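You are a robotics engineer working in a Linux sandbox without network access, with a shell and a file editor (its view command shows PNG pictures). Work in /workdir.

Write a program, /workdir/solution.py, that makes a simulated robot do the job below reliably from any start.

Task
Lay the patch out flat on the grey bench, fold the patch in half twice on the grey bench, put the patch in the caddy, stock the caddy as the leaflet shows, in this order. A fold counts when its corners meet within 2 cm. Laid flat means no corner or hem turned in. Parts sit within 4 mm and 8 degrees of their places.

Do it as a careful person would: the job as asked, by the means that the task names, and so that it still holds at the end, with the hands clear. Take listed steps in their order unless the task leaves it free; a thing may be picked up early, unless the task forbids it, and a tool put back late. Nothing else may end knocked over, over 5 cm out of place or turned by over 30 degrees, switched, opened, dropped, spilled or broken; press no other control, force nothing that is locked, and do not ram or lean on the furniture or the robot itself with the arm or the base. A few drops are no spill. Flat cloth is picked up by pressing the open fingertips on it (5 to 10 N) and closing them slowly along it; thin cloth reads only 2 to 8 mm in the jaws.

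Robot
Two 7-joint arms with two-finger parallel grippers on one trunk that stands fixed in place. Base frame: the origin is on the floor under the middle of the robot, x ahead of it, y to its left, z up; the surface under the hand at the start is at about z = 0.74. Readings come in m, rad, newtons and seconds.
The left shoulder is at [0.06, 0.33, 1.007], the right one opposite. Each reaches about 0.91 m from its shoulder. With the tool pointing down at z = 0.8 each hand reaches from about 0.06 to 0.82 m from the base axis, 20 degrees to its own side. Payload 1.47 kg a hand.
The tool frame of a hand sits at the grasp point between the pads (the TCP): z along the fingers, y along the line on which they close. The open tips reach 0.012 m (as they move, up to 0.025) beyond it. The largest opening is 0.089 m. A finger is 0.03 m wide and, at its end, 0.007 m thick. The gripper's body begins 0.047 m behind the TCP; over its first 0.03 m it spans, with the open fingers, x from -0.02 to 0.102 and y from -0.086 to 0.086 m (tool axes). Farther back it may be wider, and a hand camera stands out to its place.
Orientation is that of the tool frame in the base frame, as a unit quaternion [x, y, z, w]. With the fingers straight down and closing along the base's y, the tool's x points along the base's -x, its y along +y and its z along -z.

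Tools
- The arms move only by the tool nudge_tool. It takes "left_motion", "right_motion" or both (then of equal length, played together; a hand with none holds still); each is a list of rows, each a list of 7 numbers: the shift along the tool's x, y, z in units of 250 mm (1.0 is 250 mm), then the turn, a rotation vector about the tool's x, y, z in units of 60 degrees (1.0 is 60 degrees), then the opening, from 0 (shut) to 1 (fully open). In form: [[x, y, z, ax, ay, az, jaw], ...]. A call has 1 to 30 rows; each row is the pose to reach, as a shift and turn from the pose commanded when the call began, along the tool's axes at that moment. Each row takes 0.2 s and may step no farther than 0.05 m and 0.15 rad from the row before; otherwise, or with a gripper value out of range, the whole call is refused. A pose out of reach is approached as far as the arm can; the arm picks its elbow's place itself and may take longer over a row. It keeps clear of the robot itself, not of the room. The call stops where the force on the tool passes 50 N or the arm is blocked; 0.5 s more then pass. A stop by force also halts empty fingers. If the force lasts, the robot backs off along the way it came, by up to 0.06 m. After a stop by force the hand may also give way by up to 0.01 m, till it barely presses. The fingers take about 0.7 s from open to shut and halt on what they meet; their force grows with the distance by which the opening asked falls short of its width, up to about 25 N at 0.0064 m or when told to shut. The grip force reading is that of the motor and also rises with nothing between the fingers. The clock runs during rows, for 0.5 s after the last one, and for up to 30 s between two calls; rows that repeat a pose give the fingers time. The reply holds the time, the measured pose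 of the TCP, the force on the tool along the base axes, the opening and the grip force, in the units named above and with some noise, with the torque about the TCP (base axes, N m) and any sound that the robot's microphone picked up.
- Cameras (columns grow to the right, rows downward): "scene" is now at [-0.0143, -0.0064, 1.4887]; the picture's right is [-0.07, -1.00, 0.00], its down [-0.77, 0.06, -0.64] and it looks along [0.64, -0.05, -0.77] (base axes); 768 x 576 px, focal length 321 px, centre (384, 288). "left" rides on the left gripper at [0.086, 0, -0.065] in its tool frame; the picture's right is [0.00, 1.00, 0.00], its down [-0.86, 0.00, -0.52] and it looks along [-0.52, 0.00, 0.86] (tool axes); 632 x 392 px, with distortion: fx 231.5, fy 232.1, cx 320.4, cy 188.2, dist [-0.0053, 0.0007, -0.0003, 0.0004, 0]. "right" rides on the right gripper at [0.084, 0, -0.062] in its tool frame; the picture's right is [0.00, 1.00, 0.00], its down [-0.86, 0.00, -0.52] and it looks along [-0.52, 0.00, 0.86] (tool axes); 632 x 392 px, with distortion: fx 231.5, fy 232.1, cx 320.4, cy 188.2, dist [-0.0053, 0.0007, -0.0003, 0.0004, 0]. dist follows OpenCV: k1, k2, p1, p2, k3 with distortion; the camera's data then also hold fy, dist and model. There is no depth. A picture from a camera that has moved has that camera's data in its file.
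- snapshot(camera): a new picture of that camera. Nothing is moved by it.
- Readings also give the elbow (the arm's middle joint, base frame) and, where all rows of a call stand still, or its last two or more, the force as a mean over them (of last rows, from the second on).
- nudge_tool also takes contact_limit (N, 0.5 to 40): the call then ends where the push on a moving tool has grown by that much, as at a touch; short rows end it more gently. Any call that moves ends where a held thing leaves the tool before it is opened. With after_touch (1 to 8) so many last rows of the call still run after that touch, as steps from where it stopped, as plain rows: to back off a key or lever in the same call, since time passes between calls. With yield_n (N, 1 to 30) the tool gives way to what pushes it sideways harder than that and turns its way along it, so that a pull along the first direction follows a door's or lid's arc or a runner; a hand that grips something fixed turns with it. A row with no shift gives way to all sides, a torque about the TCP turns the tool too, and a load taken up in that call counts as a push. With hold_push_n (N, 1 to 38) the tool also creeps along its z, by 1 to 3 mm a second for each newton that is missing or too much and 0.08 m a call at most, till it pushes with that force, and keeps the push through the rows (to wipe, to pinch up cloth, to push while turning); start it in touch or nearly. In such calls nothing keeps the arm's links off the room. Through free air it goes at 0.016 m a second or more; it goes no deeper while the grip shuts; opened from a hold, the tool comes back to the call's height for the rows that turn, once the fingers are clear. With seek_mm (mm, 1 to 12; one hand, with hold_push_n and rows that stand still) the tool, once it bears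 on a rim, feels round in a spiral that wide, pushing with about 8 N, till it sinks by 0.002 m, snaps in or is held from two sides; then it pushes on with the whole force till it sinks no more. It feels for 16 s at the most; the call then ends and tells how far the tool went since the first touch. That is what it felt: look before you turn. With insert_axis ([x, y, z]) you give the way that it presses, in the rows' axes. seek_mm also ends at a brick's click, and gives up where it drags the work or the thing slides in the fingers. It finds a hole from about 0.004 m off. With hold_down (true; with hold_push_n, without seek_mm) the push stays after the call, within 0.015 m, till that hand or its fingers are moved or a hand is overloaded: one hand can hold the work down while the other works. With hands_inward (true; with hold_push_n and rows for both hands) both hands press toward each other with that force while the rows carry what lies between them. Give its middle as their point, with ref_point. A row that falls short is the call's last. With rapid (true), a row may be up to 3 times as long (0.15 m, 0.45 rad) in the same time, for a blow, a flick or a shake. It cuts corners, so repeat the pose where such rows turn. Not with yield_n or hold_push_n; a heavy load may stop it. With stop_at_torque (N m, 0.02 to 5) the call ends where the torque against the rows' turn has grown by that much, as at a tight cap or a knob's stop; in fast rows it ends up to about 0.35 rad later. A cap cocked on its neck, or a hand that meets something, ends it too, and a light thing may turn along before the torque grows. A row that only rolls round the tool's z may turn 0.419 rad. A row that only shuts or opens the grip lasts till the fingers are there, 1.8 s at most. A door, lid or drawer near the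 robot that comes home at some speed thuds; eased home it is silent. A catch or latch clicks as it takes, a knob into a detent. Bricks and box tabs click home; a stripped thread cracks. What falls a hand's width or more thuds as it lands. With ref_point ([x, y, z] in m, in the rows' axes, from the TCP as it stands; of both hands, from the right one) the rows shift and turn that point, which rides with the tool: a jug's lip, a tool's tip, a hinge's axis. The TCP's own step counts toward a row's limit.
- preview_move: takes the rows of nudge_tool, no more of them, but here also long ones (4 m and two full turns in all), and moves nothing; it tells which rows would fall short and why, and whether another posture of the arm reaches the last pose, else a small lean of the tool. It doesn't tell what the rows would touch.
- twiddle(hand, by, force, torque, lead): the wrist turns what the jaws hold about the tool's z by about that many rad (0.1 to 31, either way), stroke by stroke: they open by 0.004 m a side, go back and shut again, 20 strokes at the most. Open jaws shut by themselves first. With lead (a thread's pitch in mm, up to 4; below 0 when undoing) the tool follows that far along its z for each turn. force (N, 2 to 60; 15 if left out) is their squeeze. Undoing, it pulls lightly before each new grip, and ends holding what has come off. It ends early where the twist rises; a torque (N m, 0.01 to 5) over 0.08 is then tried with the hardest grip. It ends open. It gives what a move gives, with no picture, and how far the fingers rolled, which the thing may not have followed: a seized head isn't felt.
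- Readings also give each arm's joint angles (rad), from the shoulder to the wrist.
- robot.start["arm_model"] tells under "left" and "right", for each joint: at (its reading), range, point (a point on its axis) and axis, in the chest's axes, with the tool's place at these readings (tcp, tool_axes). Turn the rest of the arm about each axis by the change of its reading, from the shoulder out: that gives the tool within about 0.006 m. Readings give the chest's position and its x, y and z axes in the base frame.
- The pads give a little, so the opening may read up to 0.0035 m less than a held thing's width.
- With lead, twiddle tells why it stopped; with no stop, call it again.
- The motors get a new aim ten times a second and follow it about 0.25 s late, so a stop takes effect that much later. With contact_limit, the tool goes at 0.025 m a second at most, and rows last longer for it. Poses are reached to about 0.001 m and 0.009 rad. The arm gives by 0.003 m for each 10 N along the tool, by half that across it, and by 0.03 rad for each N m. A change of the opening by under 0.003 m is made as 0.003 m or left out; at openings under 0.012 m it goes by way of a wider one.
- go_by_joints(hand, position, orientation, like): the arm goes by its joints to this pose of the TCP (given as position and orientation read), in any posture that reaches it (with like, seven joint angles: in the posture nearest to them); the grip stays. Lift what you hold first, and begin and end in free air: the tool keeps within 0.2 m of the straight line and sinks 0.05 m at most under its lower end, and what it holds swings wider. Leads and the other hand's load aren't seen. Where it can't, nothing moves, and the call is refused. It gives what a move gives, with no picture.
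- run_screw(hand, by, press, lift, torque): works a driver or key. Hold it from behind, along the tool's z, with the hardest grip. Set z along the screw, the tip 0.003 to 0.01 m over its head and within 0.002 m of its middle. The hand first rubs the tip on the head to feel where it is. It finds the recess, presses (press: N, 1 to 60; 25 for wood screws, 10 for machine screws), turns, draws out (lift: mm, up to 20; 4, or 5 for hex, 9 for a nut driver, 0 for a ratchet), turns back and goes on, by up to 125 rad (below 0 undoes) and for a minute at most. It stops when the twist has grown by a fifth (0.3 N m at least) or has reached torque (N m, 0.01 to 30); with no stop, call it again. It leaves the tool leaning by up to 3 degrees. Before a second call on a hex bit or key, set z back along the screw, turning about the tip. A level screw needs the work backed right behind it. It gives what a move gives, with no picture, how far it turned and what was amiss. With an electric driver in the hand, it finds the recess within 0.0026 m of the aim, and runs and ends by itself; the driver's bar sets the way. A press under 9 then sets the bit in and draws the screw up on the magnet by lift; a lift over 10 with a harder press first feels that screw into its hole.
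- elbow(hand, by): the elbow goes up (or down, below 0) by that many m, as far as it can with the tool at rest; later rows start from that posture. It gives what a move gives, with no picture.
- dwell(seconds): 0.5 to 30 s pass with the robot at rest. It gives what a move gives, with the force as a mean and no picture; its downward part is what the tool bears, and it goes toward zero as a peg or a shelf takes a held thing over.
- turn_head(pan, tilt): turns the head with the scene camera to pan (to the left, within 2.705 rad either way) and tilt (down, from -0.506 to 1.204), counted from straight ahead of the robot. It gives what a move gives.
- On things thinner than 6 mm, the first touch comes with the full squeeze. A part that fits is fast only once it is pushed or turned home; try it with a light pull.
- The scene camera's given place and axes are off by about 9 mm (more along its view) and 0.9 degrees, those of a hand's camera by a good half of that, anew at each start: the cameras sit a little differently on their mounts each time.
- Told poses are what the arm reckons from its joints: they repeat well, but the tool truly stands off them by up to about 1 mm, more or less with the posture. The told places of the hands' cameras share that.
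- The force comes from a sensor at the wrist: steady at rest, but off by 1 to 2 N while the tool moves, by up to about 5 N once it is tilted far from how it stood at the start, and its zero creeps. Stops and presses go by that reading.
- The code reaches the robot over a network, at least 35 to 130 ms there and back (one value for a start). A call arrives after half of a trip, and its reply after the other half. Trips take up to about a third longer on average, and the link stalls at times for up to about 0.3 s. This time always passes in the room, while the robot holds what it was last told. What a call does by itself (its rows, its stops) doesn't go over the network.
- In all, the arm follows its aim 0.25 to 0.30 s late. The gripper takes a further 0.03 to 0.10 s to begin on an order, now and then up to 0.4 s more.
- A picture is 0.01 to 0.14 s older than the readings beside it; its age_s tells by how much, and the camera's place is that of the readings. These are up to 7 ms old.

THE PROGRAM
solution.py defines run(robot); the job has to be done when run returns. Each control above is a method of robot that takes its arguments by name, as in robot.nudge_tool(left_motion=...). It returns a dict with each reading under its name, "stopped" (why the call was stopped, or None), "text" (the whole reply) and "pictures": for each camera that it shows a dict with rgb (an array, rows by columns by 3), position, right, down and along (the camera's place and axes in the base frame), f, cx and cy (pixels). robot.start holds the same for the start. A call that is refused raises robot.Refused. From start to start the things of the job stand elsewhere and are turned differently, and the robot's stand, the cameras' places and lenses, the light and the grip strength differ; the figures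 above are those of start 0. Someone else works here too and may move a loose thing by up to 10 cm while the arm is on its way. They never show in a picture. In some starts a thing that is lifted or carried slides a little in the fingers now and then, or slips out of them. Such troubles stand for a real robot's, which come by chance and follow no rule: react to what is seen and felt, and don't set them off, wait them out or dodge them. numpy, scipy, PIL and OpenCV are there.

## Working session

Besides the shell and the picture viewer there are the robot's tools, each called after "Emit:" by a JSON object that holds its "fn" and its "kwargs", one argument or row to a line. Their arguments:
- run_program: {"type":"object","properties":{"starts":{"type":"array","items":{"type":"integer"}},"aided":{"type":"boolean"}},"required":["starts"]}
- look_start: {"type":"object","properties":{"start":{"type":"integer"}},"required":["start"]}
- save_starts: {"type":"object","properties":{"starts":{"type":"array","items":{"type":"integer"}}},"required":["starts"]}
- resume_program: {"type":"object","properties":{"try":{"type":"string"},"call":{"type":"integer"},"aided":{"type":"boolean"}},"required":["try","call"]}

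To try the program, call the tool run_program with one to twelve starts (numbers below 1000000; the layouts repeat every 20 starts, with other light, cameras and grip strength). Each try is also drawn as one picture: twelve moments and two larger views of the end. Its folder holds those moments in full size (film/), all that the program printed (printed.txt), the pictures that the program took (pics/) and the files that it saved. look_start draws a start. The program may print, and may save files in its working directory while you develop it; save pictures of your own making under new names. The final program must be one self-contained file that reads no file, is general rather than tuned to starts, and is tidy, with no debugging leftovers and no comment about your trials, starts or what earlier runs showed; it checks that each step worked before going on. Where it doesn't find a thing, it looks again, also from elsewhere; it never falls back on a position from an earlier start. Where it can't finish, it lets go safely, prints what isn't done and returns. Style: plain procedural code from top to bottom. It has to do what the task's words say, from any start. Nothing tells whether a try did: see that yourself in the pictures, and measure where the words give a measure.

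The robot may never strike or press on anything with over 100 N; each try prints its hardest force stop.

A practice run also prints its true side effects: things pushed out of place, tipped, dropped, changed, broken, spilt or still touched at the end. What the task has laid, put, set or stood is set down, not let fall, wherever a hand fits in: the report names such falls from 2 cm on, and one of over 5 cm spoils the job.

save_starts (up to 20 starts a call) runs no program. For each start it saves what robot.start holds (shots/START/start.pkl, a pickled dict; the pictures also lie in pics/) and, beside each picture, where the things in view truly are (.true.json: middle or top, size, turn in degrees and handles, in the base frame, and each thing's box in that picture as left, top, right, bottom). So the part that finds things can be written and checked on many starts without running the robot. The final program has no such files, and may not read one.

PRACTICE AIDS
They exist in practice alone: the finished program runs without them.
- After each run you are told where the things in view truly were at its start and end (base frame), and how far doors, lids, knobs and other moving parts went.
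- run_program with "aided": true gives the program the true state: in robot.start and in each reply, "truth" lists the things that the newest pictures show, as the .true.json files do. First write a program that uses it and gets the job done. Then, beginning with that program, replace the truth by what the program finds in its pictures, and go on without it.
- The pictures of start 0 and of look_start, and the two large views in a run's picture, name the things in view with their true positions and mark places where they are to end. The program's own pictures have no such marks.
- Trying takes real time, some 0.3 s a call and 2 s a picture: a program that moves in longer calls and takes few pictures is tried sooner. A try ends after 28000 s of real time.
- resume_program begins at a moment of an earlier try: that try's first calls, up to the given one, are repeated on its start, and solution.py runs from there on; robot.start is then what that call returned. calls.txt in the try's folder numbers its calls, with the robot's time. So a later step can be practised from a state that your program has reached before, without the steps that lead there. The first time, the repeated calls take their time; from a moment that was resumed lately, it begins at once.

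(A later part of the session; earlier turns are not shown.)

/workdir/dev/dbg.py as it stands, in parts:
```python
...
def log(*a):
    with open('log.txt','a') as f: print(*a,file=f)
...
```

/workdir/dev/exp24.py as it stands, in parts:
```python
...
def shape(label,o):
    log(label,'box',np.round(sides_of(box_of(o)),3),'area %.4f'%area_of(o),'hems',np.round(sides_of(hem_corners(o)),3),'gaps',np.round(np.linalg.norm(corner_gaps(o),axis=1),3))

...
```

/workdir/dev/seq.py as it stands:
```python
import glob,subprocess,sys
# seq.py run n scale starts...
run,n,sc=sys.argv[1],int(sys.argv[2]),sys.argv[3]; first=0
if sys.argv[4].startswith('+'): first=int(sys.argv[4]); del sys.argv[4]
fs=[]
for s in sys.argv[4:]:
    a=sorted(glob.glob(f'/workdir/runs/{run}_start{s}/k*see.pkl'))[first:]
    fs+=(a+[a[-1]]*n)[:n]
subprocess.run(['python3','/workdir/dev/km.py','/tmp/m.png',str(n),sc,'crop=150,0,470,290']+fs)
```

Emit:
{"fn": "run_program", "kwargs": {
  "starts": [0,1,2,3,4,5,6,11,13,14,16,19],
  "aided": true
}}

```text
start 0: the program ran to its end; ended at 335 s after 167 calls; force stops 0; side effects: none; picture: runs/046_start0/film.png
truly, at the start (base frame, m): patch middle [0.494, 0.177, 0.756], its own corners [[0.485, 0.185, 0.741], [0.413, 0.145, 0.766], [0.468, 0.237, 0.756], [0.613, 0.271, 0.742]], 25% lying open; grey bench top [0.675, -0.05, 0.74], turned -90.0 degrees; caddy top [0.493, -0.38, 0.746], turned -90.0 degrees; eyelet tin middle [0.5, -0.199, 0.76], turned 160.0 degrees; needle case middle [0.546, 0.004, 0.771], turned 176.0 degrees; twine spool middle [0.394, -0.042, 0.768], turned -51.0 degrees; beeswax block middle [0.393, 0.045, 0.761], turned 118.0 degrees; pole splint middle [0.388, -0.172, 0.773], turned -68.0 degrees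; seam sealer bottle middle [0.526, -0.126, 0.775], turned -56.0 degrees; patch tape roll middle [0.643, -0.086, 0.755], turned -87.0 degrees; caddy middle [0.525, -0.38, 0.762], turned -90.0 degrees
truly, at the end (base frame, m): patch middle [0.487, -0.389, 0.749], its own corners [[0.406, -0.465, 0.748], [0.41, -0.469, 0.747], [0.41, -0.464, 0.752], [0.409, -0.463, 0.75]], 26% lying open; grey bench top [0.675, -0.05, 0.74], turned -90.0 degrees; caddy top [0.493, -0.38, 0.746], turned -90.0 degrees; eyelet tin middle [0.5, -0.199, 0.76], turned 160.0 degrees; needle case middle [0.546, 0.004, 0.771], turned 176.0 degrees; twine spool middle [0.394, -0.042, 0.768], turned -51.0 degrees; beeswax block middle [0.393, 0.045, 0.761], turned 118.0 degrees; pole splint middle [0.388, -0.172, 0.773], turned -68.0 degrees; seam sealer bottle middle [0.526, -0.126, 0.775], turned -56.0 degrees; patch tape roll middle [0.643, -0.086, 0.755], turned -87.0 degrees; caddy middle [0.525, -0.38, 0.762], turned -90.0 degrees

start 1: the program ran to its end; ended at 590 s after 297 calls; force stops 0; side effects: none; picture: runs/046_start1/film.png
truly, at the start (base frame, m): patch middle [0.472, 0.204, 0.758], its own corners [[0.459, 0.22, 0.741], [0.395, 0.153, 0.761], [0.431, 0.243, 0.76], [0.558, 0.289, 0.741]], 24% lying open; grey bench top [0.625, -0.1, 0.74], turned -90.0 degrees; caddy top [0.443, -0.43, 0.746], turned -90.0 degrees; eyelet tin middle [0.288, -0.298, 0.76], turned -111.0 degrees; needle case middle [0.478, -0.045, 0.771], turned 81.0 degrees; twine spool middle [0.316, -0.188, 0.768], turned 140.0 degrees; beeswax block middle [0.519, -0.195, 0.761], turned -178.0 degrees; pole splint middle [0.464, -0.13, 0.773], turned -53.0 degrees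; seam sealer bottle middle [0.651, -0.198, 0.775], turned -32.0 degrees; patch tape roll middle [0.427, -0.191, 0.755], turned -143.0 degrees; caddy middle [0.475, -0.43, 0.762], turned -90.0 degrees; leaflet middle [0.804, -0.177, 0.873], turned -85.0 degrees
truly, at the end (base frame, m): patch middle [0.441, -0.442, 0.75], its own corners [[0.359, -0.515, 0.747], [0.369, -0.525, 0.747], [0.362, -0.516, 0.754], [0.36, -0.514, 0.749]], 27% lying open; grey bench top [0.625, -0.1, 0.74], turned -90.0 degrees; caddy top [0.443, -0.43, 0.746], turned -90.0 degrees; eyelet tin middle [0.288, -0.298, 0.76], turned -111.0 degrees; needle case middle [0.478, -0.045, 0.771], turned 81.0 degrees; twine spool middle [0.316, -0.188, 0.768], turned 140.0 degrees; beeswax block middle [0.519, -0.195, 0.761], turned -178.0 degrees; pole splint middle [0.464, -0.13, 0.773], turned -53.0 degrees; seam sealer bottle middle [0.651, -0.198, 0.775], turned -32.0 degrees; patch tape roll middle [0.427, -0.191, 0.755], turned -143.0 degrees; caddy middle [0.475, -0.43, 0.762], turned -90.0 degrees

start 2: the program ran to its end; ended at 382 s after 189 calls; force stops 0; side effects: none; picture: runs/046_start2/film.png
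truly, at the start (base frame, m): patch middle [0.409, 0.188, 0.759], its own corners [[0.412, 0.188, 0.741], [0.367, 0.093, 0.781], [0.359, 0.221, 0.793], [0.435, 0.34, 0.741]], 24% lying open; grey bench top [0.625, -0.15, 0.74], turned -90.0 degrees; caddy top [0.443, -0.48, 0.746], turned -90.0 degrees; eyelet tin middle [0.328, -0.207, 0.76], turned -159.0 degrees; needle case middle [0.495, -0.084, 0.771], turned -53.0 degrees; twine spool middle [0.558, -0.226, 0.768], turned -32.0 degrees; beeswax block middle [0.48, -0.22, 0.761], turned 9.0 degrees; pole splint middle [0.462, -0.304, 0.773], turned -68.0 degrees; seam sealer bottle middle [0.567, -0.276, 0.775], turned -97.0 degrees; patch tape roll middle [0.65, -0.252, 0.755], turned -7.0 degrees; caddy middle [0.475, -0.48, 0.762], turned -90.0 degrees; leaflet middle [0.807, -0.241, 0.873], turned -85.0 degrees
truly, at the end (base frame, m): patch middle [0.446, -0.489, 0.751], its own corners [[0.368, -0.57, 0.754], [0.374, -0.569, 0.747], [0.361, -0.557, 0.748], [0.37, -0.569, 0.751]], 26% lying open; grey bench top [0.625, -0.15, 0.74], turned -90.0 degrees; caddy top [0.443, -0.48, 0.746], turned -90.0 degrees; eyelet tin middle [0.328, -0.207, 0.76], turned -159.0 degrees; needle case middle [0.495, -0.084, 0.771], turned -53.0 degrees; twine spool middle [0.558, -0.226, 0.768], turned -32.0 degrees; beeswax block middle [0.48, -0.22, 0.761], turned 9.0 degrees; pole splint middle [0.462, -0.304, 0.773], turned -68.0 degrees; seam sealer bottle middle [0.567, -0.276, 0.775], turned -97.0 degrees; patch tape roll middle [0.65, -0.252, 0.755], turned -7.0 degrees; caddy middle [0.475, -0.48, 0.762], turned -90.0 degrees

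start 3: the program ran to its end; ended at 837 s after 387 calls; force stops 0; side effects: none; picture: runs/046_start3/film.png
truly, at the start (base frame, m): patch middle [0.492, 0.155, 0.759], its own corners [[0.48, 0.151, 0.741], [0.395, 0.117, 0.764], [0.461, 0.209, 0.764], [0.607, 0.175, 0.751]], 24% lying open; grey bench top [0.675, -0.15, 0.74], turned -90.0 degrees; caddy top [0.493, -0.48, 0.746], turned -90.0 degrees; eyelet tin middle [0.601, -0.311, 0.76], turned 18.0 degrees; needle case middle [0.576, -0.253, 0.771], turned -139.0 degrees; twine spool middle [0.338, -0.366, 0.768], turned -49.0 degrees; beeswax block middle [0.352, -0.269, 0.761], turned 2.0 degrees; pole splint middle [0.417, -0.242, 0.773], turned -124.0 degrees; seam sealer bottle middle [0.605, -0.166, 0.775], turned -92.0 degrees; patch tape roll middle [0.505, -0.233, 0.755], turned -34.0 degrees; caddy middle [0.525, -0.48, 0.762], turned -90.0 degrees; leaflet middle [0.835, -0.435, 0.873], turned -103.0 degrees
truly, at the end (base frame, m): patch middle [0.493, -0.489, 0.75], its own corners [[0.415, -0.564, 0.75], [0.423, -0.572, 0.747], [0.412, -0.566, 0.757], [0.413, -0.562, 0.753]], 26% lying open; grey bench top [0.675, -0.15, 0.74], turned -90.0 degrees; caddy top [0.493, -0.48, 0.746], turned -90.0 degrees; eyelet tin middle [0.601, -0.311, 0.76], turned 18.0 degrees; needle case middle [0.576, -0.253, 0.771], turned -139.0 degrees; twine spool middle [0.338, -0.366, 0.768], turned -49.0 degrees; beeswax block middle [0.352, -0.269, 0.761], turned 2.0 degrees; pole splint middle [0.417, -0.242, 0.773], turned -124.0 degrees; seam sealer bottle middle [0.605, -0.166, 0.775], turned -92.0 degrees; patch tape roll middle [0.505, -0.233, 0.755], turned -34.0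 degrees; caddy middle [0.525, -0.48, 0.762], turned -90.0 degrees; leaflet middle [0.835, -0.435, 0.873], turned -103.0 degrees

start 4: the program ran to its end; ended at 389 s after 193 calls; force stops 0; side effects: none; picture: runs/046_start4/film.png
truly, at the start (base frame, m): patch middle [0.528, 0.185, 0.758], its own corners [[0.528, 0.189, 0.741], [0.459, 0.133, 0.754], [0.498, 0.233, 0.784], [0.603, 0.302, 0.741]], 23% lying open; grey bench top [0.625, -0.05, 0.74], turned -90.0 degrees; caddy top [0.443, -0.38, 0.746], turned -90.0 degrees; eyelet tin middle [0.691, -0.098, 0.76], turned 45.0 degrees; needle case middle [0.619, -0.052, 0.771], turned -26.0 degrees; twine spool middle [0.584, 0.004, 0.768], turned -85.0 degrees; beeswax block middle [0.433, -0.172, 0.761], turned 9.0 degrees; pole splint middle [0.511, -0.221, 0.773], turned -88.0 degrees; seam sealer bottle middle [0.305, -0.095, 0.775], turned -106.0 degrees; patch tape roll middle [0.631, -0.184, 0.755], turned 83.0 degrees; caddy middle [0.475, -0.38, 0.762], turned -90.0 degrees
truly, at the end (base frame, m): patch middle [0.442, -0.393, 0.75], its own corners [[0.363, -0.47, 0.752], [0.367, -0.471, 0.755], [0.367, -0.472, 0.757], [0.368, -0.473, 0.747]], 26% lying open; grey bench top [0.625, -0.05, 0.74], turned -90.0 degrees; caddy top [0.443, -0.38, 0.746], turned -90.0 degrees; eyelet tin middle [0.691, -0.098, 0.76], turned 45.0 degrees; needle case middle [0.619, -0.052, 0.771], turned -26.0 degrees; twine spool middle [0.584, 0.004, 0.768], turned -85.0 degrees; beeswax block middle [0.433, -0.172, 0.761], turned 9.0 degrees; pole splint middle [0.511, -0.221, 0.773], turned -88.0 degrees; seam sealer bottle middle [0.305, -0.095, 0.775], turned -106.0 degrees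; patch tape roll middle [0.631, -0.184, 0.755], turned 83.0 degrees; caddy middle [0.475, -0.38, 0.762], turned -90.0 degrees

start 5: the program ran to its end; ended at 368 s after 185 calls; force stops 0; side effects: none; picture: runs/046_start5/film.png
truly, at the start (base frame, m): patch middle [0.474, 0.249, 0.758], its own corners [[0.485, 0.244, 0.741], [0.433, 0.161, 0.766], [0.427, 0.28, 0.783], [0.509, 0.396, 0.741]], 24% lying open; grey bench top [0.575, -0.05, 0.74], turned -90.0 degrees; caddy top [0.393, -0.38, 0.746], turned -90.0 degrees; eyelet tin middle [0.485, -0.13, 0.76], turned -136.0 degrees; needle case middle [0.415, -0.004, 0.771], turned -67.0 degrees; twine spool middle [0.328, -0.158, 0.768], turned -150.0 degrees; beeswax block middle [0.412, -0.133, 0.761], turned 103.0 degrees; pole splint middle [0.433, -0.189, 0.773], turned -63.0 degrees; seam sealer bottle middle [0.323, -0.024, 0.775], turned 53.0 degrees; patch tape roll middle [0.485, -0.016, 0.755], turned 147.0 degrees; caddy middle [0.425, -0.38, 0.762], turned -90.0 degrees; leaflet middle [0.747, -0.183, 0.873], turned -95.0 degrees
truly, at the end (base frame, m): patch middle [0.388, -0.397, 0.751], its own corners [[0.31, -0.467, 0.749], [0.312, -0.469, 0.747], [0.314, -0.463, 0.755], [0.311, -0.461, 0.754]], 26% lying open; grey bench top [0.575, -0.05, 0.74], turned -90.0 degrees; caddy top [0.393, -0.38, 0.746], turned -90.0 degrees; eyelet tin middle [0.485, -0.13, 0.76], turned -136.0 degrees; needle case middle [0.415, -0.004, 0.771], turned -67.0 degrees; twine spool middle [0.328, -0.158, 0.768], turned -150.0 degrees; beeswax block middle [0.412, -0.133, 0.761], turned 103.0 degrees; pole splint middle [0.433, -0.189, 0.773], turned -63.0 degrees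; seam sealer bottle middle [0.323, -0.024, 0.775], turned 53.0 degrees; patch tape roll middle [0.485, -0.016, 0.755], turned 147.0 degrees; caddy middle [0.425, -0.38, 0.762], turned -90.0 degrees

start 6: the program ran to its end; ended at 641 s after 300 calls; force stops 0; side effects: none; picture: runs/046_start6/film.png
truly, at the start (base frame, m): patch middle [0.402, 0.377, 0.758], its own corners [[0.411, 0.371, 0.741], [0.358, 0.282, 0.761], [0.35, 0.399, 0.791], [0.475, 0.485, 0.741]], 24% lying open; grey bench top [0.575, 0.05, 0.74], turned -90.0 degrees; caddy top [0.393, -0.28, 0.746], turned -90.0 degrees; eyelet tin middle [0.24, -0.136, 0.76], turned 0.0 degrees; needle case middle [0.37, -0.034, 0.771], turned 168.0 degrees; twine spool middle [0.42, -0.054, 0.768], turned -62.0 degrees; beeswax block middle [0.535, -0.014, 0.761], turned -37.0 degrees; pole splint middle [0.313, -0.109, 0.773], turned -93.0 degrees; seam sealer bottle middle [0.26, -0.08, 0.775], turned 42.0 degrees; patch tape roll middle [0.352, 0.079, 0.755], turned 28.0 degrees; caddy middle [0.425, -0.28, 0.762], turned -90.0 degrees; leaflet middle [0.796, -0.137, 0.873], turned -84.0 degrees
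truly, at the end (base frame, m): patch middle [0.391, -0.289, 0.75], its own corners [[0.319, -0.371, 0.747], [0.314, -0.364, 0.747], [0.323, -0.37, 0.749], [0.324, -0.37, 0.761]], 26% lying open; grey bench top [0.575, 0.05, 0.74], turned -90.0 degrees; caddy top [0.393, -0.28, 0.746], turned -90.0 degrees; eyelet tin middle [0.24, -0.136, 0.76], turned 0.0 degrees; needle case middle [0.37, -0.034, 0.771], turned 168.0 degrees; twine spool middle [0.42, -0.054, 0.768], turned -62.0 degrees; beeswax block middle [0.535, -0.014, 0.761], turned -37.0 degrees; pole splint middle [0.313, -0.109, 0.773], turned -93.0 degrees; seam sealer bottle middle [0.26, -0.08, 0.775], turned 42.0 degrees; patch tape roll middle [0.352, 0.079, 0.755], turned 28.0 degrees; caddy middle [0.425, -0.28, 0.762], turned -90.0 degrees

start 11: the program ran to its end; ended at 554 s after 256 calls; force stops 0; side effects: none; picture: runs/046_start11/film.png
truly, at the start (base frame, m): patch middle [0.444, 0.194, 0.76], its own corners [[0.441, 0.196, 0.741], [0.364, 0.146, 0.755], [0.396, 0.167, 0.787], [0.564, 0.295, 0.741]], 24% lying open; grey bench top [0.575, -0.15, 0.74], turned -90.0 degrees; caddy top [0.393, -0.48, 0.746], turned -90.0 degrees; eyelet tin middle [0.277, -0.131, 0.76], turned 49.0 degrees; needle case middle [0.423, -0.077, 0.771], turned 100.0 degrees; twine spool middle [0.448, -0.17, 0.768], turned 146.0 degrees; beeswax block middle [0.414, -0.227, 0.761], turned 179.0 degrees; pole splint middle [0.356, -0.301, 0.773], turned -98.0 degrees; seam sealer bottle middle [0.54, -0.203, 0.775], turned 168.0 degrees; patch tape roll middle [0.436, -0.296, 0.755], turned 93.0 degrees; leaflet middle [0.728, -0.293, 0.873], turned -101.0 degrees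; caddy middle [0.425, -0.48, 0.762], turned -90.0 degrees
truly, at the end (base frame, m): patch middle [0.539, 0.198, 0.748], its own corners [[0.417, 0.331, 0.747], [0.487, 0.04, 0.741], [0.484, 0.108, 0.747], [0.545, 0.34, 0.745]], 43% lying open; grey bench top [0.575, -0.15, 0.74], turned -90.0 degrees; caddy top [0.393, -0.48, 0.746], turned -90.0 degrees; eyelet tin middle [0.277, -0.131, 0.76], turned 49.0 degrees; needle case middle [0.423, -0.077, 0.771], turned 100.0 degrees; twine spool middle [0.448, -0.17, 0.768], turned 146.0 degrees; beeswax block middle [0.414, -0.227, 0.761], turned 179.0 degrees; pole splint middle [0.356, -0.301, 0.773], turned -98.0 degrees; seam sealer bottle middle [0.54, -0.203, 0.775], turned 168.0 degrees; patch tape roll middle [0.436, -0.296, 0.755], turned 93.0 degrees; caddy middle [0.425, -0.48, 0.762], turned -90.0 degrees

start 13: the program crashed; ended at 548 s after 265 calls; force stops 0; side effects: none; picture: runs/046_start13/film.png
truly, at the start (base frame, m): patch middle [0.399, 0.217, 0.761], its own corners [[0.392, 0.224, 0.741], [0.305, 0.184, 0.765], [0.371, 0.26, 0.779], [0.515, 0.257, 0.741]], 24% lying open; grey bench top [0.575, 0.0, 0.74], turned -90.0 degrees; caddy top [0.393, -0.33, 0.746], turned -90.0 degrees; eyelet tin middle [0.494, -0.089, 0.76], turned -5.0 degrees; needle case middle [0.244, -0.222, 0.771], turned -126.0 degrees; twine spool middle [0.429, -0.045, 0.768], turned 169.0 degrees; beeswax block middle [0.52, 0.0, 0.761], turned -120.0 degrees; pole splint middle [0.409, -0.095, 0.773], turned -65.0 degrees; seam sealer bottle middle [0.473, 0.089, 0.775], turned 14.0 degrees; patch tape roll middle [0.271, -0.009, 0.755], turned 24.0 degrees; caddy middle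 [0.425, -0.33, 0.762], turned -90.0 degrees; leaflet middle [0.754, -0.185, 0.873], turned -96.0 degrees
truly, at the end (base frame, m): patch middle [0.309, 0.367, 0.746], its own corners [[0.209, 0.32, 0.741], [0.255, 0.285, 0.746], [0.233, 0.286, 0.748], [0.238, 0.278, 0.742]], 29% lying open; grey bench top [0.575, 0.0, 0.74], turned -90.0 degrees; caddy top [0.393, -0.33, 0.746], turned -90.0 degrees; eyelet tin middle [0.494, -0.089, 0.76], turned -5.0 degrees; needle case middle [0.244, -0.222, 0.771], turned -126.0 degrees; twine spool middle [0.429, -0.045, 0.768], turned 169.0 degrees; beeswax block middle [0.52, 0.0, 0.761], turned -120.0 degrees; pole splint middle [0.409, -0.095, 0.773], turned -65.0 degrees; seam sealer bottle middle [0.473, 0.089, 0.775], turned 14.0 degrees; patch tape roll middle [0.271, -0.009, 0.755], turned 24.0 degrees; caddy middle [0.425, -0.33, 0.762], turned -90.0 degrees
Traceback (most recent call last):
  File "solution.py", line 941, in run
    put_in_caddy(robot,o,tray)
    ~~~~~~~~~~~~^^^^^^^^^^^^^^
  File "solution.py", line 846, in put_in_caddy
    start, end = scoop(robot, {"right": held[0, 1]})["right"], tray + [-0.066, -0.06]
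                                        ~~~~^^^^^^
TypeError: 'NoneType' object is not subscriptable

start 14: the program ran to its end; ended at 646 s after 312 calls; force stops 0; side effects: none; picture: runs/046_start14/film.png
truly, at the start (base frame, m): patch middle [0.551, 0.197, 0.76], its own corners [[0.537, 0.212, 0.741], [0.488, 0.137, 0.754], [0.534, 0.246, 0.792], [0.615, 0.328, 0.742]], 23% lying open; grey bench top [0.675, -0.05, 0.74], turned -90.0 degrees; caddy top [0.493, -0.38, 0.746], turned -90.0 degrees; eyelet tin middle [0.665, -0.077, 0.76], turned -92.0 degrees; needle case middle [0.357, -0.083, 0.771], turned -55.0 degrees; twine spool middle [0.5, -0.194, 0.768], turned -145.0 degrees; beeswax block middle [0.483, -0.123, 0.761], turned -34.0 degrees; pole splint middle [0.406, -0.197, 0.773], turned -108.0 degrees; seam sealer bottle middle [0.405, -0.043, 0.775], turned 86.0 degrees; patch tape roll middle [0.594, -0.073, 0.755], turned -169.0 degrees; caddy middle [0.525, -0.38, 0.762], turned -90.0 degrees
truly, at the end (base frame, m): patch middle [0.494, -0.396, 0.752], its own corners [[0.416, -0.465, 0.755], [0.415, -0.464, 0.762], [0.418, -0.473, 0.747], [0.409, -0.46, 0.753]], 26% lying open; grey bench top [0.675, -0.05, 0.74], turned -90.0 degrees; caddy top [0.493, -0.38, 0.746], turned -90.0 degrees; eyelet tin middle [0.665, -0.077, 0.76], turned -92.0 degrees; needle case middle [0.357, -0.083, 0.771], turned -55.0 degrees; twine spool middle [0.5, -0.194, 0.768], turned -145.0 degrees; beeswax block middle [0.483, -0.123, 0.761], turned -34.0 degrees; pole splint middle [0.406, -0.197, 0.773], turned -108.0 degrees; seam sealer bottle middle [0.405, -0.043, 0.775], turned 86.0 degrees; patch tape roll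 middle [0.594, -0.073, 0.755], turned -169.0 degrees; caddy middle [0.525, -0.38, 0.762], turned -90.0 degrees; leaflet middle [0.848, -0.366, 0.873], turned -82.0 degrees

start 16: the program ran to its end; ended at 480 s after 229 calls; force stops 0; side effects: none; picture: runs/046_start16/film.png
truly, at the start (base frame, m): patch middle [0.47, 0.207, 0.758], its own corners [[0.459, 0.217, 0.741], [0.411, 0.141, 0.752], [0.433, 0.258, 0.758], [0.534, 0.342, 0.741]], 24% lying open; grey bench top [0.625, -0.15, 0.74], turned -90.0 degrees; caddy top [0.443, -0.48, 0.746], turned -90.0 degrees; eyelet tin middle [0.555, -0.276, 0.76], turned -36.0 degrees; needle case middle [0.381, -0.243, 0.771], turned -18.0 degrees; twine spool middle [0.42, -0.147, 0.768], turned 122.0 degrees; beeswax block middle [0.459, -0.257, 0.761], turned -141.0 degrees; pole splint middle [0.496, -0.181, 0.773], turned -119.0 degrees; seam sealer bottle middle [0.363, -0.186, 0.775], turned -18.0 degrees; patch tape roll middle [0.547, -0.116, 0.755], turned -18.0 degrees; caddy middle [0.475, -0.48, 0.762], turned -90.0 degrees; leaflet middle [0.785, -0.22, 0.873], turned -103.0 degrees
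truly, at the end (base frame, m): patch middle [0.449, -0.495, 0.75], its own corners [[0.364, -0.565, 0.75], [0.369, -0.566, 0.751], [0.37, -0.566, 0.753], [0.369, -0.57, 0.747]], 26% lying open; grey bench top [0.625, -0.15, 0.74], turned -90.0 degrees; caddy top [0.443, -0.48, 0.746], turned -90.0 degrees; eyelet tin middle [0.555, -0.276, 0.76], turned -36.0 degrees; needle case middle [0.381, -0.243, 0.771], turned -18.0 degrees; twine spool middle [0.42, -0.147, 0.768], turned 122.0 degrees; beeswax block middle [0.459, -0.257, 0.761], turned -141.0 degrees; pole splint middle [0.496, -0.181, 0.773], turned -119.0 degrees; seam sealer bottle middle [0.363, -0.186, 0.775], turned -18.0 degrees; patch tape roll middle [0.547, -0.116, 0.755], turned -18.0 degrees; caddy middle [0.475, -0.48, 0.762], turned -90.0 degrees

start 19: the program ran to its end; ended at 630 s after 305 calls; force stops 0; side effects: none; picture: runs/046_start19/film.png
truly, at the start (base frame, m): patch middle [0.55, 0.169, 0.756], its own corners [[0.544, 0.165, 0.741], [0.519, 0.061, 0.75], [0.537, 0.226, 0.778], [0.67, 0.255, 0.741]], 27% lying open; grey bench top [0.675, -0.1, 0.74], turned -90.0 degrees; caddy top [0.493, -0.43, 0.746], turned -90.0 degrees; eyelet tin middle [0.633, -0.022, 0.76], turned -160.0 degrees; needle case middle [0.573, -0.191, 0.771], turned 123.0 degrees; twine spool middle [0.662, -0.234, 0.768], turned -35.0 degrees; beeswax block middle [0.56, -0.124, 0.761], turned 160.0 degrees; pole splint middle [0.454, -0.17, 0.773], turned -127.0 degrees; seam sealer bottle middle [0.391, -0.164, 0.775], turned -56.0 degrees; patch tape roll middle [0.706, -0.121, 0.755], turned -110.0 degrees; caddy middle [0.525, -0.43, 0.762], turned -90.0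 degrees
truly, at the end (base frame, m): patch middle [0.494, -0.443, 0.75], its own corners [[0.417, -0.525, 0.748], [0.42, -0.529, 0.748], [0.414, -0.514, 0.755], [0.413, -0.511, 0.754]], 26% lying open; grey bench top [0.675, -0.1, 0.74], turned -90.0 degrees; caddy top [0.493, -0.43, 0.746], turned -90.0 degrees; eyelet tin middle [0.656, -0.033, 0.76], turned -169.0 degrees; needle case middle [0.573, -0.191, 0.771], turned 123.0 degrees; twine spool middle [0.662, -0.234, 0.768], turned -35.0 degrees; beeswax block middle [0.56, -0.124, 0.761], turned 160.0 degrees; pole splint middle [0.454, -0.17, 0.773], turned -127.0 degrees; seam sealer bottle middle [0.391, -0.164, 0.775], turned -56.0 degrees; patch tape roll middle [0.706, -0.121, 0.755], turned -110.0 degrees; caddy middle [0.525, -0.43, 0.762], turned -90.0 degrees
```

```bash
cd /workdir; cp dev/folds.py dev/folds_046.py; cat > dev/s.sh <<'EOF'
#!/bin/bash
r=$1; shift
for d in $( [ $# -gt 0 ] && for s in "$@"; do echo /workdir/runs/${r}_start$s; done || ls -d /workdir/runs/${r}_*); do echo "== $(basename $d) actions $(grep -c ACTION $d/log.txt) wipes $(grep -c WIPE $d/log.txt) slides $(grep -c 'GAPS slide' $d/log.txt) $(grep GATHER $d/log.txt | sed 's/GATHER//;s/scoop right/R/;s/scoop left/L/' | tr -d '\n')"; grep -h 'GAPS fold\|GAPS tray\|FOLD0\|STRIP\|SQUARE\|reach' $d/log.txt | sed -E 's/\[\[.*\]\] max/max/; s/box \[([0-9.]+) +([0-9.]+) [^]]*\]/\1x\2/; s/hems \[[^]]*\] //' | cut -c1-110 | awk '/^GAPS/{printf "%s | ", $0; next} {print}' | uniq; echo; done
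EOF
chmod +x dev/s.sh; dev/s.sh 046
```

```text
== 046_start0 actions 2 wipes 1 slides 4  0.0024 0.0024 R 0.0027 24.8 L 0.0075 14.5 R 0.0044 24.9
FOLD0 0.336x0.315 area 0.1021 gaps [0.005 0.008 0.009 0.006]
GAPS fold1 max 317 pairs 3 0.51 0.748 | STRIP 0.169x0.316 area 0.0518 gaps [0.006 0.003 0.002 0.004]
STRIP 0.316x0.169 area 0.0514 gaps [0.006 0.007 0.003 0.002]
GAPS fold2 max 6 pairs 5 0.26 0.756 | SQUARE 0.17x0.159 area 0.0259 gaps [0.004 0.007 0.003 0.006]
GAPS tray max 7 pairs 6 0.26 0.761 | 

== 046_start1 actions 6 wipes 3 slides 4  0.0025 0.0025 R 0.0025 26.9 L 0.0025 27.1 R 0.0043 27.1
FOLD0 0.337x0.314 area 0.1018 gaps [0.009 0.006 0.007 0.004]
GAPS fold1 max 318 pairs 4 0.5 0.749 | STRIP 0.168x0.316 area 0.0516 gaps [0.005 0.002 0.004 0.007]
STRIP 0.318x0.169 area 0.0514 gaps [0.006 0.008 0.003 0.005]
GAPS fold2 max 13 pairs 10 0.26 0.757 | SQUARE 0.161x0.171 area 0.0262 gaps [0.005 0.004 0.004 0.006]
GAPS tray max 14 pairs 13 0.27 0.762 | 

== 046_start11 actions 14 wipes 0 slides 0 

== 046_start13 actions 7 wipes 1 slides 6  0.0023 0.0023 R 0.0023 25.9 L 0.0027 7.7
FOLD0 0.341x0.316 area 0.1025 gaps [0.005 0.011 0.009 0.01 ]
GAPS fold1 max 348 pairs 30 0.51 0.754 | STRIP 0.168x0.348 area 0.0533 gaps [0.019 0.005 0.008 0.017]
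STRIP 0.347x0.169 area 0.0526 gaps [0.016 0.02  0.008 0.01 ]
GAPS fold2 max 59 pairs 51 0.28 0.774 | SQUARE 0.171x0.185 area 0.0285 gaps [0.014 0.025 0.005 0.015]
 469.1 ( 1710)  r [0.2983, 0.36, 0.7636] [2.0, 18.0, 1.0] F[-0.1, 1.1, 3.0] w0.0792 g0.8 q[1.0, 1.3, 0.7, 0.8,
 487.4 ( 1730)  r [0.3018, 0.3588, 0.8487] [2.0, 18.0, 2.0] F[-1.3, 0.1, -0.7] w0.0788 g0.1 q[1.0, 1.1, 0.7, 0
 490.8 ( 1733)  r [0.2961, 0.3591, 0.8365] [2.0, 18.0, 2.0] F[-1.3, 0.1, -0.9] w0.0788 g0.0 q[0.9, 1.2, 1.0, 0
 509.0 ( 1751)  r [0.3022, 0.3595, 0.8494] [3.0, 18.0, 2.0] F[-1.4, 0.1, -1.0] w0.0796 g0.1 q[1.0, 1.1, 0.7, 0
 512.5 ( 1755)  r [0.297, 0.3599, 0.8365] [2.0, 18.0, 2.0] F[-1.1, 0.2, -0.7] w0.0796 g0.2 q[0.9, 1.2, 1.1, 0.
 530.5 ( 1776)  r [0.3004, 0.3615, 0.8509] [3.0, 18.0, 2.0] F[-1.1, 0.5, -1.3] w0.0808 g0.0 q[1.0, 1.2, 0.8, 0
 533.7 ( 1780)  r [0.2967, 0.362, 0.8403] [2.0, 18.0, 2.0] F[-1.0, 0.3, -0.5] w0.0808 g0.0 q[1.0, 1.2, 1.0, 0.

== 046_start14 actions 6 wipes 2 slides 6  0.0024 0.0024 R 0.002 10.5 L 0.0027 13.4 0.0024 0.0024 R 0.0027 28.0 L 0.0032 27.8 R 0.0048 18.3
FOLD0 0.336x0.314 area 0.1019 gaps [0.007 0.007 0.007 0.009]
GAPS fold1 max 325 pairs 29 0.51 0.76 | STRIP 0.173x0.323 area 0.0526 gaps [0.005 0.006 0.011 0.01 ]
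STRIP 0.321x0.175 area 0.0524 gaps [0.011 0.01  0.004 0.01 ]
GAPS fold2 max 215 pairs 162 0.3 0.766 | SQUARE 0.201x0.171 area 0.0302 gaps [0.016 0.027 0.006 0.012]
FOLD0 0.334x0.315 area 0.1027 gaps [0.005 0.006 0.011 0.006]
GAPS fold1 max 314 pairs 7 0.51 0.751 | STRIP 0.318x0.17 area 0.0518 gaps [0.007 0.006 0.004 0.002]
STRIP 0.317x0.169 area 0.0516 gaps [0.007 0.006 0.003 0.003]
GAPS fold2 max 13 pairs 13 0.26 0.766 | SQUARE 0.161x0.172 area 0.0266 gaps [0.008 0.005 0.006 0.008]
GAPS tray max 18 pairs 17 0.26 0.766 | 

== 046_start16 actions 5 wipes 1 slides 4  0.0023 0.0023 R 0.0023 28.1 L 0.0023 28.2 R 0.0043 28.0
FOLD0 0.334x0.313 area 0.1016 gaps [0.005 0.006 0.004 0.008]
GAPS fold1 max 336 pairs 6 0.51 0.749 | STRIP 0.158x0.335 area 0.0511 gaps [0.006 0.004 0.003 0.006]
STRIP 0.333x0.159 area 0.0508 gaps [0.005 0.006 0.003 0.004]
GAPS fold2 max 7 pairs 6 0.25 0.759 | SQUARE 0.16x0.168 area 0.0257 gaps [0.005 0.006 0.003 0.004]
GAPS tray max 8 pairs 7 0.26 0.765 | 

== 046_start19 actions 7 wipes 2 slides 6  0.0024 0.0024 R 0.0036 5.0 L 0.0036 9.2 R 0.0043 27.7
FOLD0 0.338x0.315 area 0.1028 gaps [0.007 0.005 0.01  0.004]
GAPS fold1 max 316 pairs 3 0.52 0.748 | STRIP 0.318x0.169 area 0.0523 gaps [0.006 0.006 0.002 0.003]
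STRIP 0.312x0.169 area 0.0506 gaps [0.008 0.01  0.006 0.004]
GAPS fold2 max 18 pairs 5 0.27 0.764 | SQUARE 0.176x0.161 area 0.0267 gaps [0.011 0.006 0.006 0.011]
GAPS tray max 20 pairs 5 0.26 0.764 | 

== 046_start2 actions 3 wipes 1 slides 4  0.0024 0.0024 R 0.0024 27.6 L 0.0029 27.8 R 0.0043 17.9
FOLD0 0.316x0.336 area 0.1026 gaps [0.008 0.006 0.004 0.003]
GAPS fold1 max 337 pairs 4 0.51 0.749 | STRIP 0.161x0.336 area 0.0515 gaps [0.008 0.003 0.005 0.007]
STRIP 0.334x0.16 area 0.0509 gaps [0.005 0.008 0.002 0.006]
GAPS fold2 max 17 pairs 15 0.26 0.759 | SQUARE 0.171x0.161 area 0.0261 gaps [0.007 0.004 0.004 0.009]
GAPS tray max 18 pairs 15 0.26 0.765 | 

== 046_start3 actions 14 wipes 1 slides 4  0.0022 0.0022 R 0.003 11.2 L 0.003 12.6 R 0.0044 27.9
FOLD0 0.335x0.313 area 0.1014 gaps [0.011 0.007 0.01  0.005]
GAPS fold1 max 318 pairs 23 0.5 0.761 | STRIP 0.169x0.317 area 0.0514 gaps [0.008 0.001 0.004 0.007]
STRIP 0.317x0.168 area 0.0509 gaps [0.008 0.01  0.002 0.005]
GAPS fold2 max 14 pairs 14 0.26 0.761 | SQUARE 0.17x0.16 area 0.0262 gaps [0.007 0.006 0.005 0.006]
GAPS tray max 16 pairs 12 0.26 0.766 | 

== 046_start4 actions 3 wipes 1 slides 4  0.0024 0.0024 R 0.0029 19.5 L 0.0029 19.8 R 0.0048 20.0
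FOLD0 0.319x0.335 area 0.1030 gaps [0.006 0.003 0.006 0.004]
GAPS fold1 max 336 pairs 4 0.51 0.747 | STRIP 0.159x0.337 area 0.0518 gaps [0.007 0.003 0.004 0.006]
STRIP 0.337x0.159 area 0.0514 gaps [0.006 0.006 0.002 0.006]
GAPS fold2 max 8 pairs 7 0.26 0.761 | SQUARE 0.167x0.162 area 0.0259 gaps [0.006 0.004 0.004 0.007]
GAPS tray max 10 pairs 8 0.26 0.768 | 

== 046_start5 actions 3 wipes 1 slides 4  0.0023 0.0023 R 0.0034 8.0 L 0.008 18.9 R 0.0046 27.4
FOLD0 0.334x0.314 area 0.1010 gaps [0.005 0.005 0.004 0.011]
GAPS fold1 max 318 pairs 5 0.52 0.749 | STRIP 0.17x0.317 area 0.0519 gaps [0.007 0.004 0.003 0.008]
STRIP 0.315x0.169 area 0.0513 gaps [0.006 0.006 0.004 0.004]
GAPS fold2 max 10 pairs 4 0.26 0.756 | SQUARE 0.157x0.174 area 0.0263 gaps [0.004 0.003 0.008 0.008]
GAPS tray max 11 pairs 4 0.26 0.764 | 

== 046_start6 actions 9 wipes 1 slides 5  0.0024 0.0024 R 0.0087 23.2 L 0.0081 22.4 R 0.0045 27.6
FOLD0 0.335x0.316 area 0.1031 gaps [0.006 0.008 0.007 0.006]
GAPS fold1 max 316 pairs 6 0.51 0.751 | STRIP 0.17x0.318 area 0.0520 gaps [0.007 0.004 0.002 0.007]
STRIP 0.314x0.173 area 0.0510 gaps [0.008 0.009 0.005 0.007]
GAPS fold2 max 21 pairs 18 0.26 0.761 | SQUARE 0.171x0.159 area 0.0259 gaps [0.005 0.007 0.004 0.005]
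 574.4 ( 2034) stopped in row 4 (left hand): the arm was blocked (arm near the other arm); the commanded pose 
GAPS tray max 18 pairs 12 0.26 0.769 | 
```

```bash
cd /workdir; for s in 0 1 2 3 4 5 6 13 14 16 19; do echo "== $s"; grep -h 'GAPS \(fold1\|turned\|hang\|fold2\|tray\)' runs/046_start$s/log.txt | sed -E 's/ max.*//; s/GAPS //; s/, /,/g' | tr '\n' ' '; echo; done; for s in 0 1 2 3 4 5 6 13 14 16 19; do grep -h 'GAPS slide' runs/046_start$s/log.txt | sed -n 2p | cut -c1-190; done
```

```text
== 0
hang [[-2,-1,2],[-5,313,-1],[-2,310,1]] fold1 [[1,1,1],[-2,317,-2],[0,315,-3]] turned [[0,0,1],[-314,13,-2],[-312,14,-3]] hang [[4,8,1],[-3,8,286],[0,11,283]] fold2 [[4,-2,-1],[4,0,3],[6,1,2]] tray [[4,-4,-1],[4,1,4],[3,2,2]] 
== 1
hang [[-2,3,2],[-15,317,-1],[-10,313,0]] fold1 [[0,3,2],[-1,318,1],[-1,316,0]] turned [[-4,1,2],[-317,10,1],[-315,10,0]] hang [[7,4,10],[-7,-20,293],[-3,-16,290]] fold2 [[10,-9,-1],[3,-6,5],[3,-4,0]] tray [[10,-10,0],[3,-1,7],[1,1,2]] 
== 2
hang [[-3,-332,1],[9,-336,2],[4,-3,2]] fold1 [[0,-334,0],[-1,-337,-2],[3,-2,-2]] turned [[330,-11,0],[334,-12,-2],[2,3,-2]] hang [[20,15,-302],[1,26,-313],[2,6,-4]] fold2 [[4,3,-7],[-6,15,-6],[2,3,-3]] tray [[6,1,-7],[-7,13,-6],[2,1,-3]] 
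== 3
hang [[-14,7,4],[-3,313,3],[-3,309,1]] fold1 [[5,10,20],[2,318,1],[1,315,0]] turned [[-9,6,20],[-316,6,1],[-314,5,0]] hang [[20,-1,18],[-16,16,281],[-13,23,276]] fold2 [[11,-9,-1],[0,-7,7],[4,-2,3]] tray [[8,-8,-3],[-3,-2,7],[-2,2,3]] 
== 4
hang [[22,328,4],[-14,335,1],[-5,2,0]] fold1 [[3,335,1],[3,336,3],[1,1,4]] turned [[-334,10,1],[-334,10,3],[-1,1,4]] hang [[-13,-16,310],[-12,-19,312],[7,1,5]] fold2 [[5,-3,4],[4,-4,5],[6,-3,-3]] tray [[4,-1,3],[4,-2,5],[5,-3,-5]] 
== 5
hang [[-9,2,0],[-7,309,1],[4,311,1]] fold1 [[1,1,3],[1,314,2],[0,318,0]] turned [[-1,1,3],[-310,14,2],[-314,14,0]] hang [[6,6,3],[-5,7,282],[-6,9,279]] fold2 [[2,-3,-2],[3,5,3],[2,6,2]] tray [[2,-2,-2],[4,4,6],[1,6,5]] 
== 6
hang [[1,4,1],[27,298,5],[-27,308,4]] fold1 [[1,1,-1],[-1,316,-4],[2,314,1]] turned [[0,1,-1],[-305,68,-3],[-302,70,2]] hang [[-8,-8,2],[10,-3,285],[1,-16,293]] fold2 [[-2,5,1],[15,2,4],[7,1,20]] tray [[-5,7,0],[4,1,2],[5,1,14]] 
== 13
hang [[9,326,-25],[0,341,-25],[3,12,-34]] fold1 [[-13,335,-2],[-11,348,-1],[-25,17,2]] turned [[-333,25,-4],[-345,28,-2],[-21,-23,1]] hang [[-23,-47,311],[-48,-50,313],[-13,-50,20]] fold2 [[48,-34,6],[26,-33,8],[31,-41,1]] 
== 14
hang [[-1,-15,-4],[17,297,-4],[57,289,28]] fold1 [[0,-10,3],[-3,305,-2],[25,314,-2]] turned [[11,-1,2],[-303,-6,-2],[-313,21,-2]] hang [[-49,-67,30],[-36,-72,320],[-33,123,214]] fold2 [[28,-80,0],[21,-64,0],[112,117,13]] hang [[-29,3,-2],[-30,-303,-2],[-23,-302,-3]] fold1 [[-2,2,3],[0,-310,10],[-1,-312,3]] turned [[-1,-2,3],[308,-13,9],[310,-15,3]] hang [[-5,0,0],[27,-1,-274],[25,10,-283]] fold2 [[-4,2,4],[3,-5,-5],[-6,5,-4]] tray [[-1,1,7],[2,-8,-8],[-7,5,-2]] 
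== 16
hang [[2,329,3],[-4,333,2],[-5,-1,0]] fold1 [[4,335,0],[3,336,3],[0,1,6]] turned [[-334,8,0],[-334,7,2],[0,0,6]] hang [[-14,-20,308],[-15,-23,310],[29,-3,6]] fold2 [[5,-3,1],[4,-4,4],[6,-4,-2]] tray [[5,-1,1],[6,-1,3],[5,-5,-3]] 
== 19
hang [[-1,0,3],[3,314,1],[5,310,1]] fold1 [[1,2,2],[0,316,1],[0,315,0]] turned [[-1,1,2],[-301,13,1],[-300,13,0]] hang [[-2,-3,3],[-8,-48,300],[-9,-41,295]] fold2 [[3,-3,-1],[-3,8,5],[-3,13,3]] tray [[3,-4,0],[-3,11,7],[-4,14,6]] 
GAPS slide [-0.0019 -0.0006] -0.2 [[0.2918, 0.2212], [0.2939, 0.3865]] [[0.603, 0.221, 0.744], [0.602, 0.221, 0.745], [0.298, 0.22, 0.721], [0.3, 0.222, 0.72]] 0.29100000000000004 0.22
GAPS slide [-0.0008  0.0016] -0.0 [[0.2411, 0.2185], [0.2424, 0.3835]] [[0.557, 0.219, 0.741], [0.554, 0.219, 0.743], [0.243, 0.217, 0.731], [0.246, 0.218, 0.729]] 0.24100000000000002 0.22
GAPS slide [-0.0021 -0.0008] 0.2 [[0.2446, 0.2203], [0.2415, 0.3741]] [[0.244, 0.221, 0.731], [0.573, 0.224, 0.743], [0.576, 0.223, 0.741], [0.249, 0.224, 0.725]] 0.24100000000000002 0.22
GAPS slide [ 0.0002 -0.0005] 0.2 [[0.2887, 0.22], [0.2929, 0.3826]] [[0.604, 0.222, 0.741], [0.595, 0.227, 0.761], [0.296, 0.222, 0.722], [0.299, 0.222, 0.721]] 0.29100000000000004 0.22
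GAPS slide [-0.0017 -0.0011] 0.1 [[0.2412, 0.2207], [0.2442, 0.3744]] [[0.577, 0.22, 0.741], [0.247, 0.218, 0.726], [0.245, 0.217, 0.73], [0.575, 0.221, 0.745]] 0.24100000000000002 0.22
GAPS slide [-0.0014 -0.0003] 0.6 [[0.1947, 0.2188], [0.1902, 0.3823]] [[0.505, 0.221, 0.741], [0.504, 0.222, 0.744], [0.202, 0.219, 0.723], [0.201, 0.219, 0.718]] 0.19099999999999998 0.22
GAPS slide [-0.0018 -0.0013] 0.9 [[0.1894, 0.2528], [0.1963, 0.4176]] [[0.503, 0.258, 0.744], [0.502, 0.26, 0.743], [0.214, 0.255, 0.718], [0.193, 0.257, 0.731]] 0.19099999999999998 0.254
GAPS slide [-0.0005  0.0002] -0.4 [[0.1883, 0.28], [0.1946, 0.4426]] [[0.535, 0.311, 0.747], [0.203, 0.292, 0.737], [0.19, 0.293, 0.734], [0.518, 0.286, 0.748]] 0.19099999999999998 0.279
GAPS slide [-0.0008  0.0004] -0.2 [[0.2828, 0.2202], [0.3009, 0.3867]] [[0.596, 0.221, 0.743], [0.606, 0.22, 0.745], [0.301, 0.222, 0.723], [0.3, 0.248, 0.714]] 0.29100000000000004 0.22
GAPS slide [-0.001  -0.0004] -0.1 [[0.2415, 0.2208], [0.2424, 0.3747]] [[0.575, 0.222, 0.741], [0.245, 0.221, 0.729], [0.241, 0.219, 0.734], [0.574, 0.222, 0.747]] 0.24100000000000002 0.22
GAPS slide [-0.0049 -0.0007] -0.4 [[0.3005, 0.2218], [0.2912, 0.3867]] [[0.602, 0.221, 0.741], [0.601, 0.222, 0.743], [0.301, 0.223, 0.719], [0.303, 0.224, 0.717]] 0.29100000000000004 0.22
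```

```bash
cd /workdir; python3 dev/seq.py 046 8 0.6 11 3; cp /tmp/m.png /tmp/a.png; python3 dev/seq.py 046 8 0.6 +8 11 3; python3 -c "
import cv2,numpy as np
a=cv2.imread('/tmp/a.png');b=cv2.imread('/tmp/m.png');h=a.shape[0]//2
cv2.imwrite('/tmp/m.png',np.vstack([a[:h],b[:h],a[h:],b[h:]]))"; grep -h ACTION runs/046_start{11,3}/log.txt | tr '\n' ';'
```

```text
ACTION 0 hang None 0.036;ACTION 1 edge False 0.036;ACTION 2 edge True 0.036;ACTION 3 edge True 0.036;ACTION 4 hang None 0.036;ACTION 5 edge False 0.036;ACTION 6 edge True 0.036;ACTION 7 edge True 0.036;ACTION 8 hang None 0.036;ACTION 9 edge False 0.036;ACTION 10 edge False 0.036;ACTION 11 edge True 0.036;ACTION 12 hang None 0.036;ACTION 13 edge False 0.036;ACTION 0 hang None 0.036;ACTION 1 edge False 0.036;ACTION 2 edge True 0.036;ACTION 3 edge True 0.036;ACTION 4 edge True 0.036;ACTION 5 hang None 0.036;ACTION 6 edge False 0.036;ACTION 7 edge True 0.036;ACTION 8 edge True 0.036;ACTION 9 edge True 0.036;ACTION 10 edge True 0.036;ACTION 11 edge True 0.036;ACTION 12 edge True 0.036;ACTION 13 edge True 0.036;
```

View /tmp/m.png

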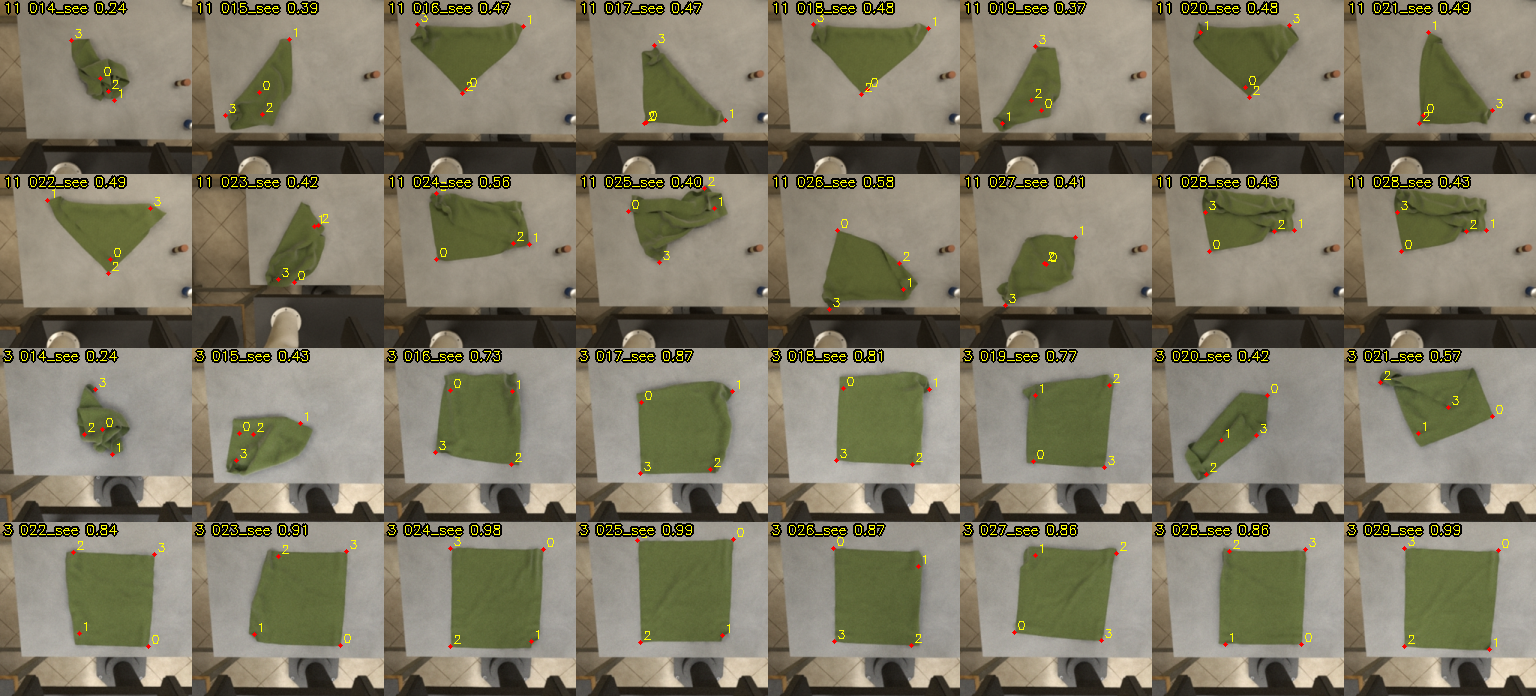

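```bash
cd /workdir; python3 dev/seq.py 046 10 0.5 1 6 13 14 16 19; for s in 1 6 13 14 16 19; do grep -h 'ACTION\|WIPE\|STAGE flat' runs/046_start$s/log.txt | sed 's/ACTION //;s/ 0.036//;s/ None//' | tr '\n' ';'; echo; done; grep -h -A9 'ACTION [2367] ' runs/046_start11/log.txt | grep -o 'ACTION.*\| w0[.0-9]* g[0-9.]*' | tr '\n' ' ' | sed 's/ACTION/\nA/g' | cut -c1-260
```

```text
0 hang;1 edge False;2 edge True;3 edge True;WIPE;4 edge True;WIPE;5 edge True;WIPE;STAGE flat 435.8 0.99;
0 hang;1 edge False;2 edge True;3 edge True;4 edge True;5 hang;6 edge False;7 edge False;8 edge True;WIPE;STAGE flat 456.5 1.0;
0 hang;1 edge False;2 edge True;3 hang 0.046;4 edge False;5 edge True;6 edge True;WIPE;STAGE flat 355.9 0.98;
0 hang;1 edge False;2 edge True;WIPE;STAGE flat 216.6 0.97;0 hang;1 edge False;2 edge True;WIPE;STAGE flat 486.0 0.99;
0 hang;1 edge False;2 edge True;3 edge True;4 edge True;WIPE;STAGE flat 312.9 1.0;
0 hang;1 edge False;2 edge True;3 edge True;4 edge True;5 edge True;WIPE;6 edge True;WIPE;STAGE flat 441.6 0.99;

A 2 edge True 0.036  w0.0357 g0.2  w0.036 g0.1  w0.0357 g0.0  w0.036 g0.0  w0.036 g0.6  w0.0071 g3.2  w0.0364 g0.3  w0.0051 g5.2  w0.0031 g24.8  w0.0048 g4.7  w0.0048 g4.5  w0.0027 g24.5  w0.0044 g3.5  w0.0031 g25.3 
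A 3 edge True 0.036  w0.0357 g0.1  w0.0364 g0.1  w0.0357 g0.1  w0.0364 g0.1  w0.036 g0.9  w0.0041 g28.2  w0.0364 g0.3  w0.0071 g18.4  w0.0041 g28.0  w0.0037 g8.4  w0.0037 g8.7  w0.0041 g27.8  w0.0037 g7.8  w0.0041 g27.9 
A 6 edge True 0.036  w0.0357 g0.0  w0.0364 g0.1  w0.0357 g0.0  w0.0364 g0.1  w0.036 g0.9  w0.0027 g27.5  w0.0364 g0.0  w0.0065 g4.1  w0.0027 g27.8  w0.0027 g28.0  w0.0027 g28.1  w0.0027 g27.9  w0.0027 g27.9  w0.0027 g28.3 
A 7 edge True 0.036  w0.0364 g0.1  w0.0364 g0.1  w0.0364 g0.0  w0.0364 g0.1  w0.0367 g0.6  w0.0082 g5.3  w0.0367 g0.5  w0.0075 g3.8  w0.0071 g2.4  w0.0044 g28.2  w0.0041 g27.7  w0.0044 g28.1  w0.0044 g27.8  w0.0044 g27.6 
```

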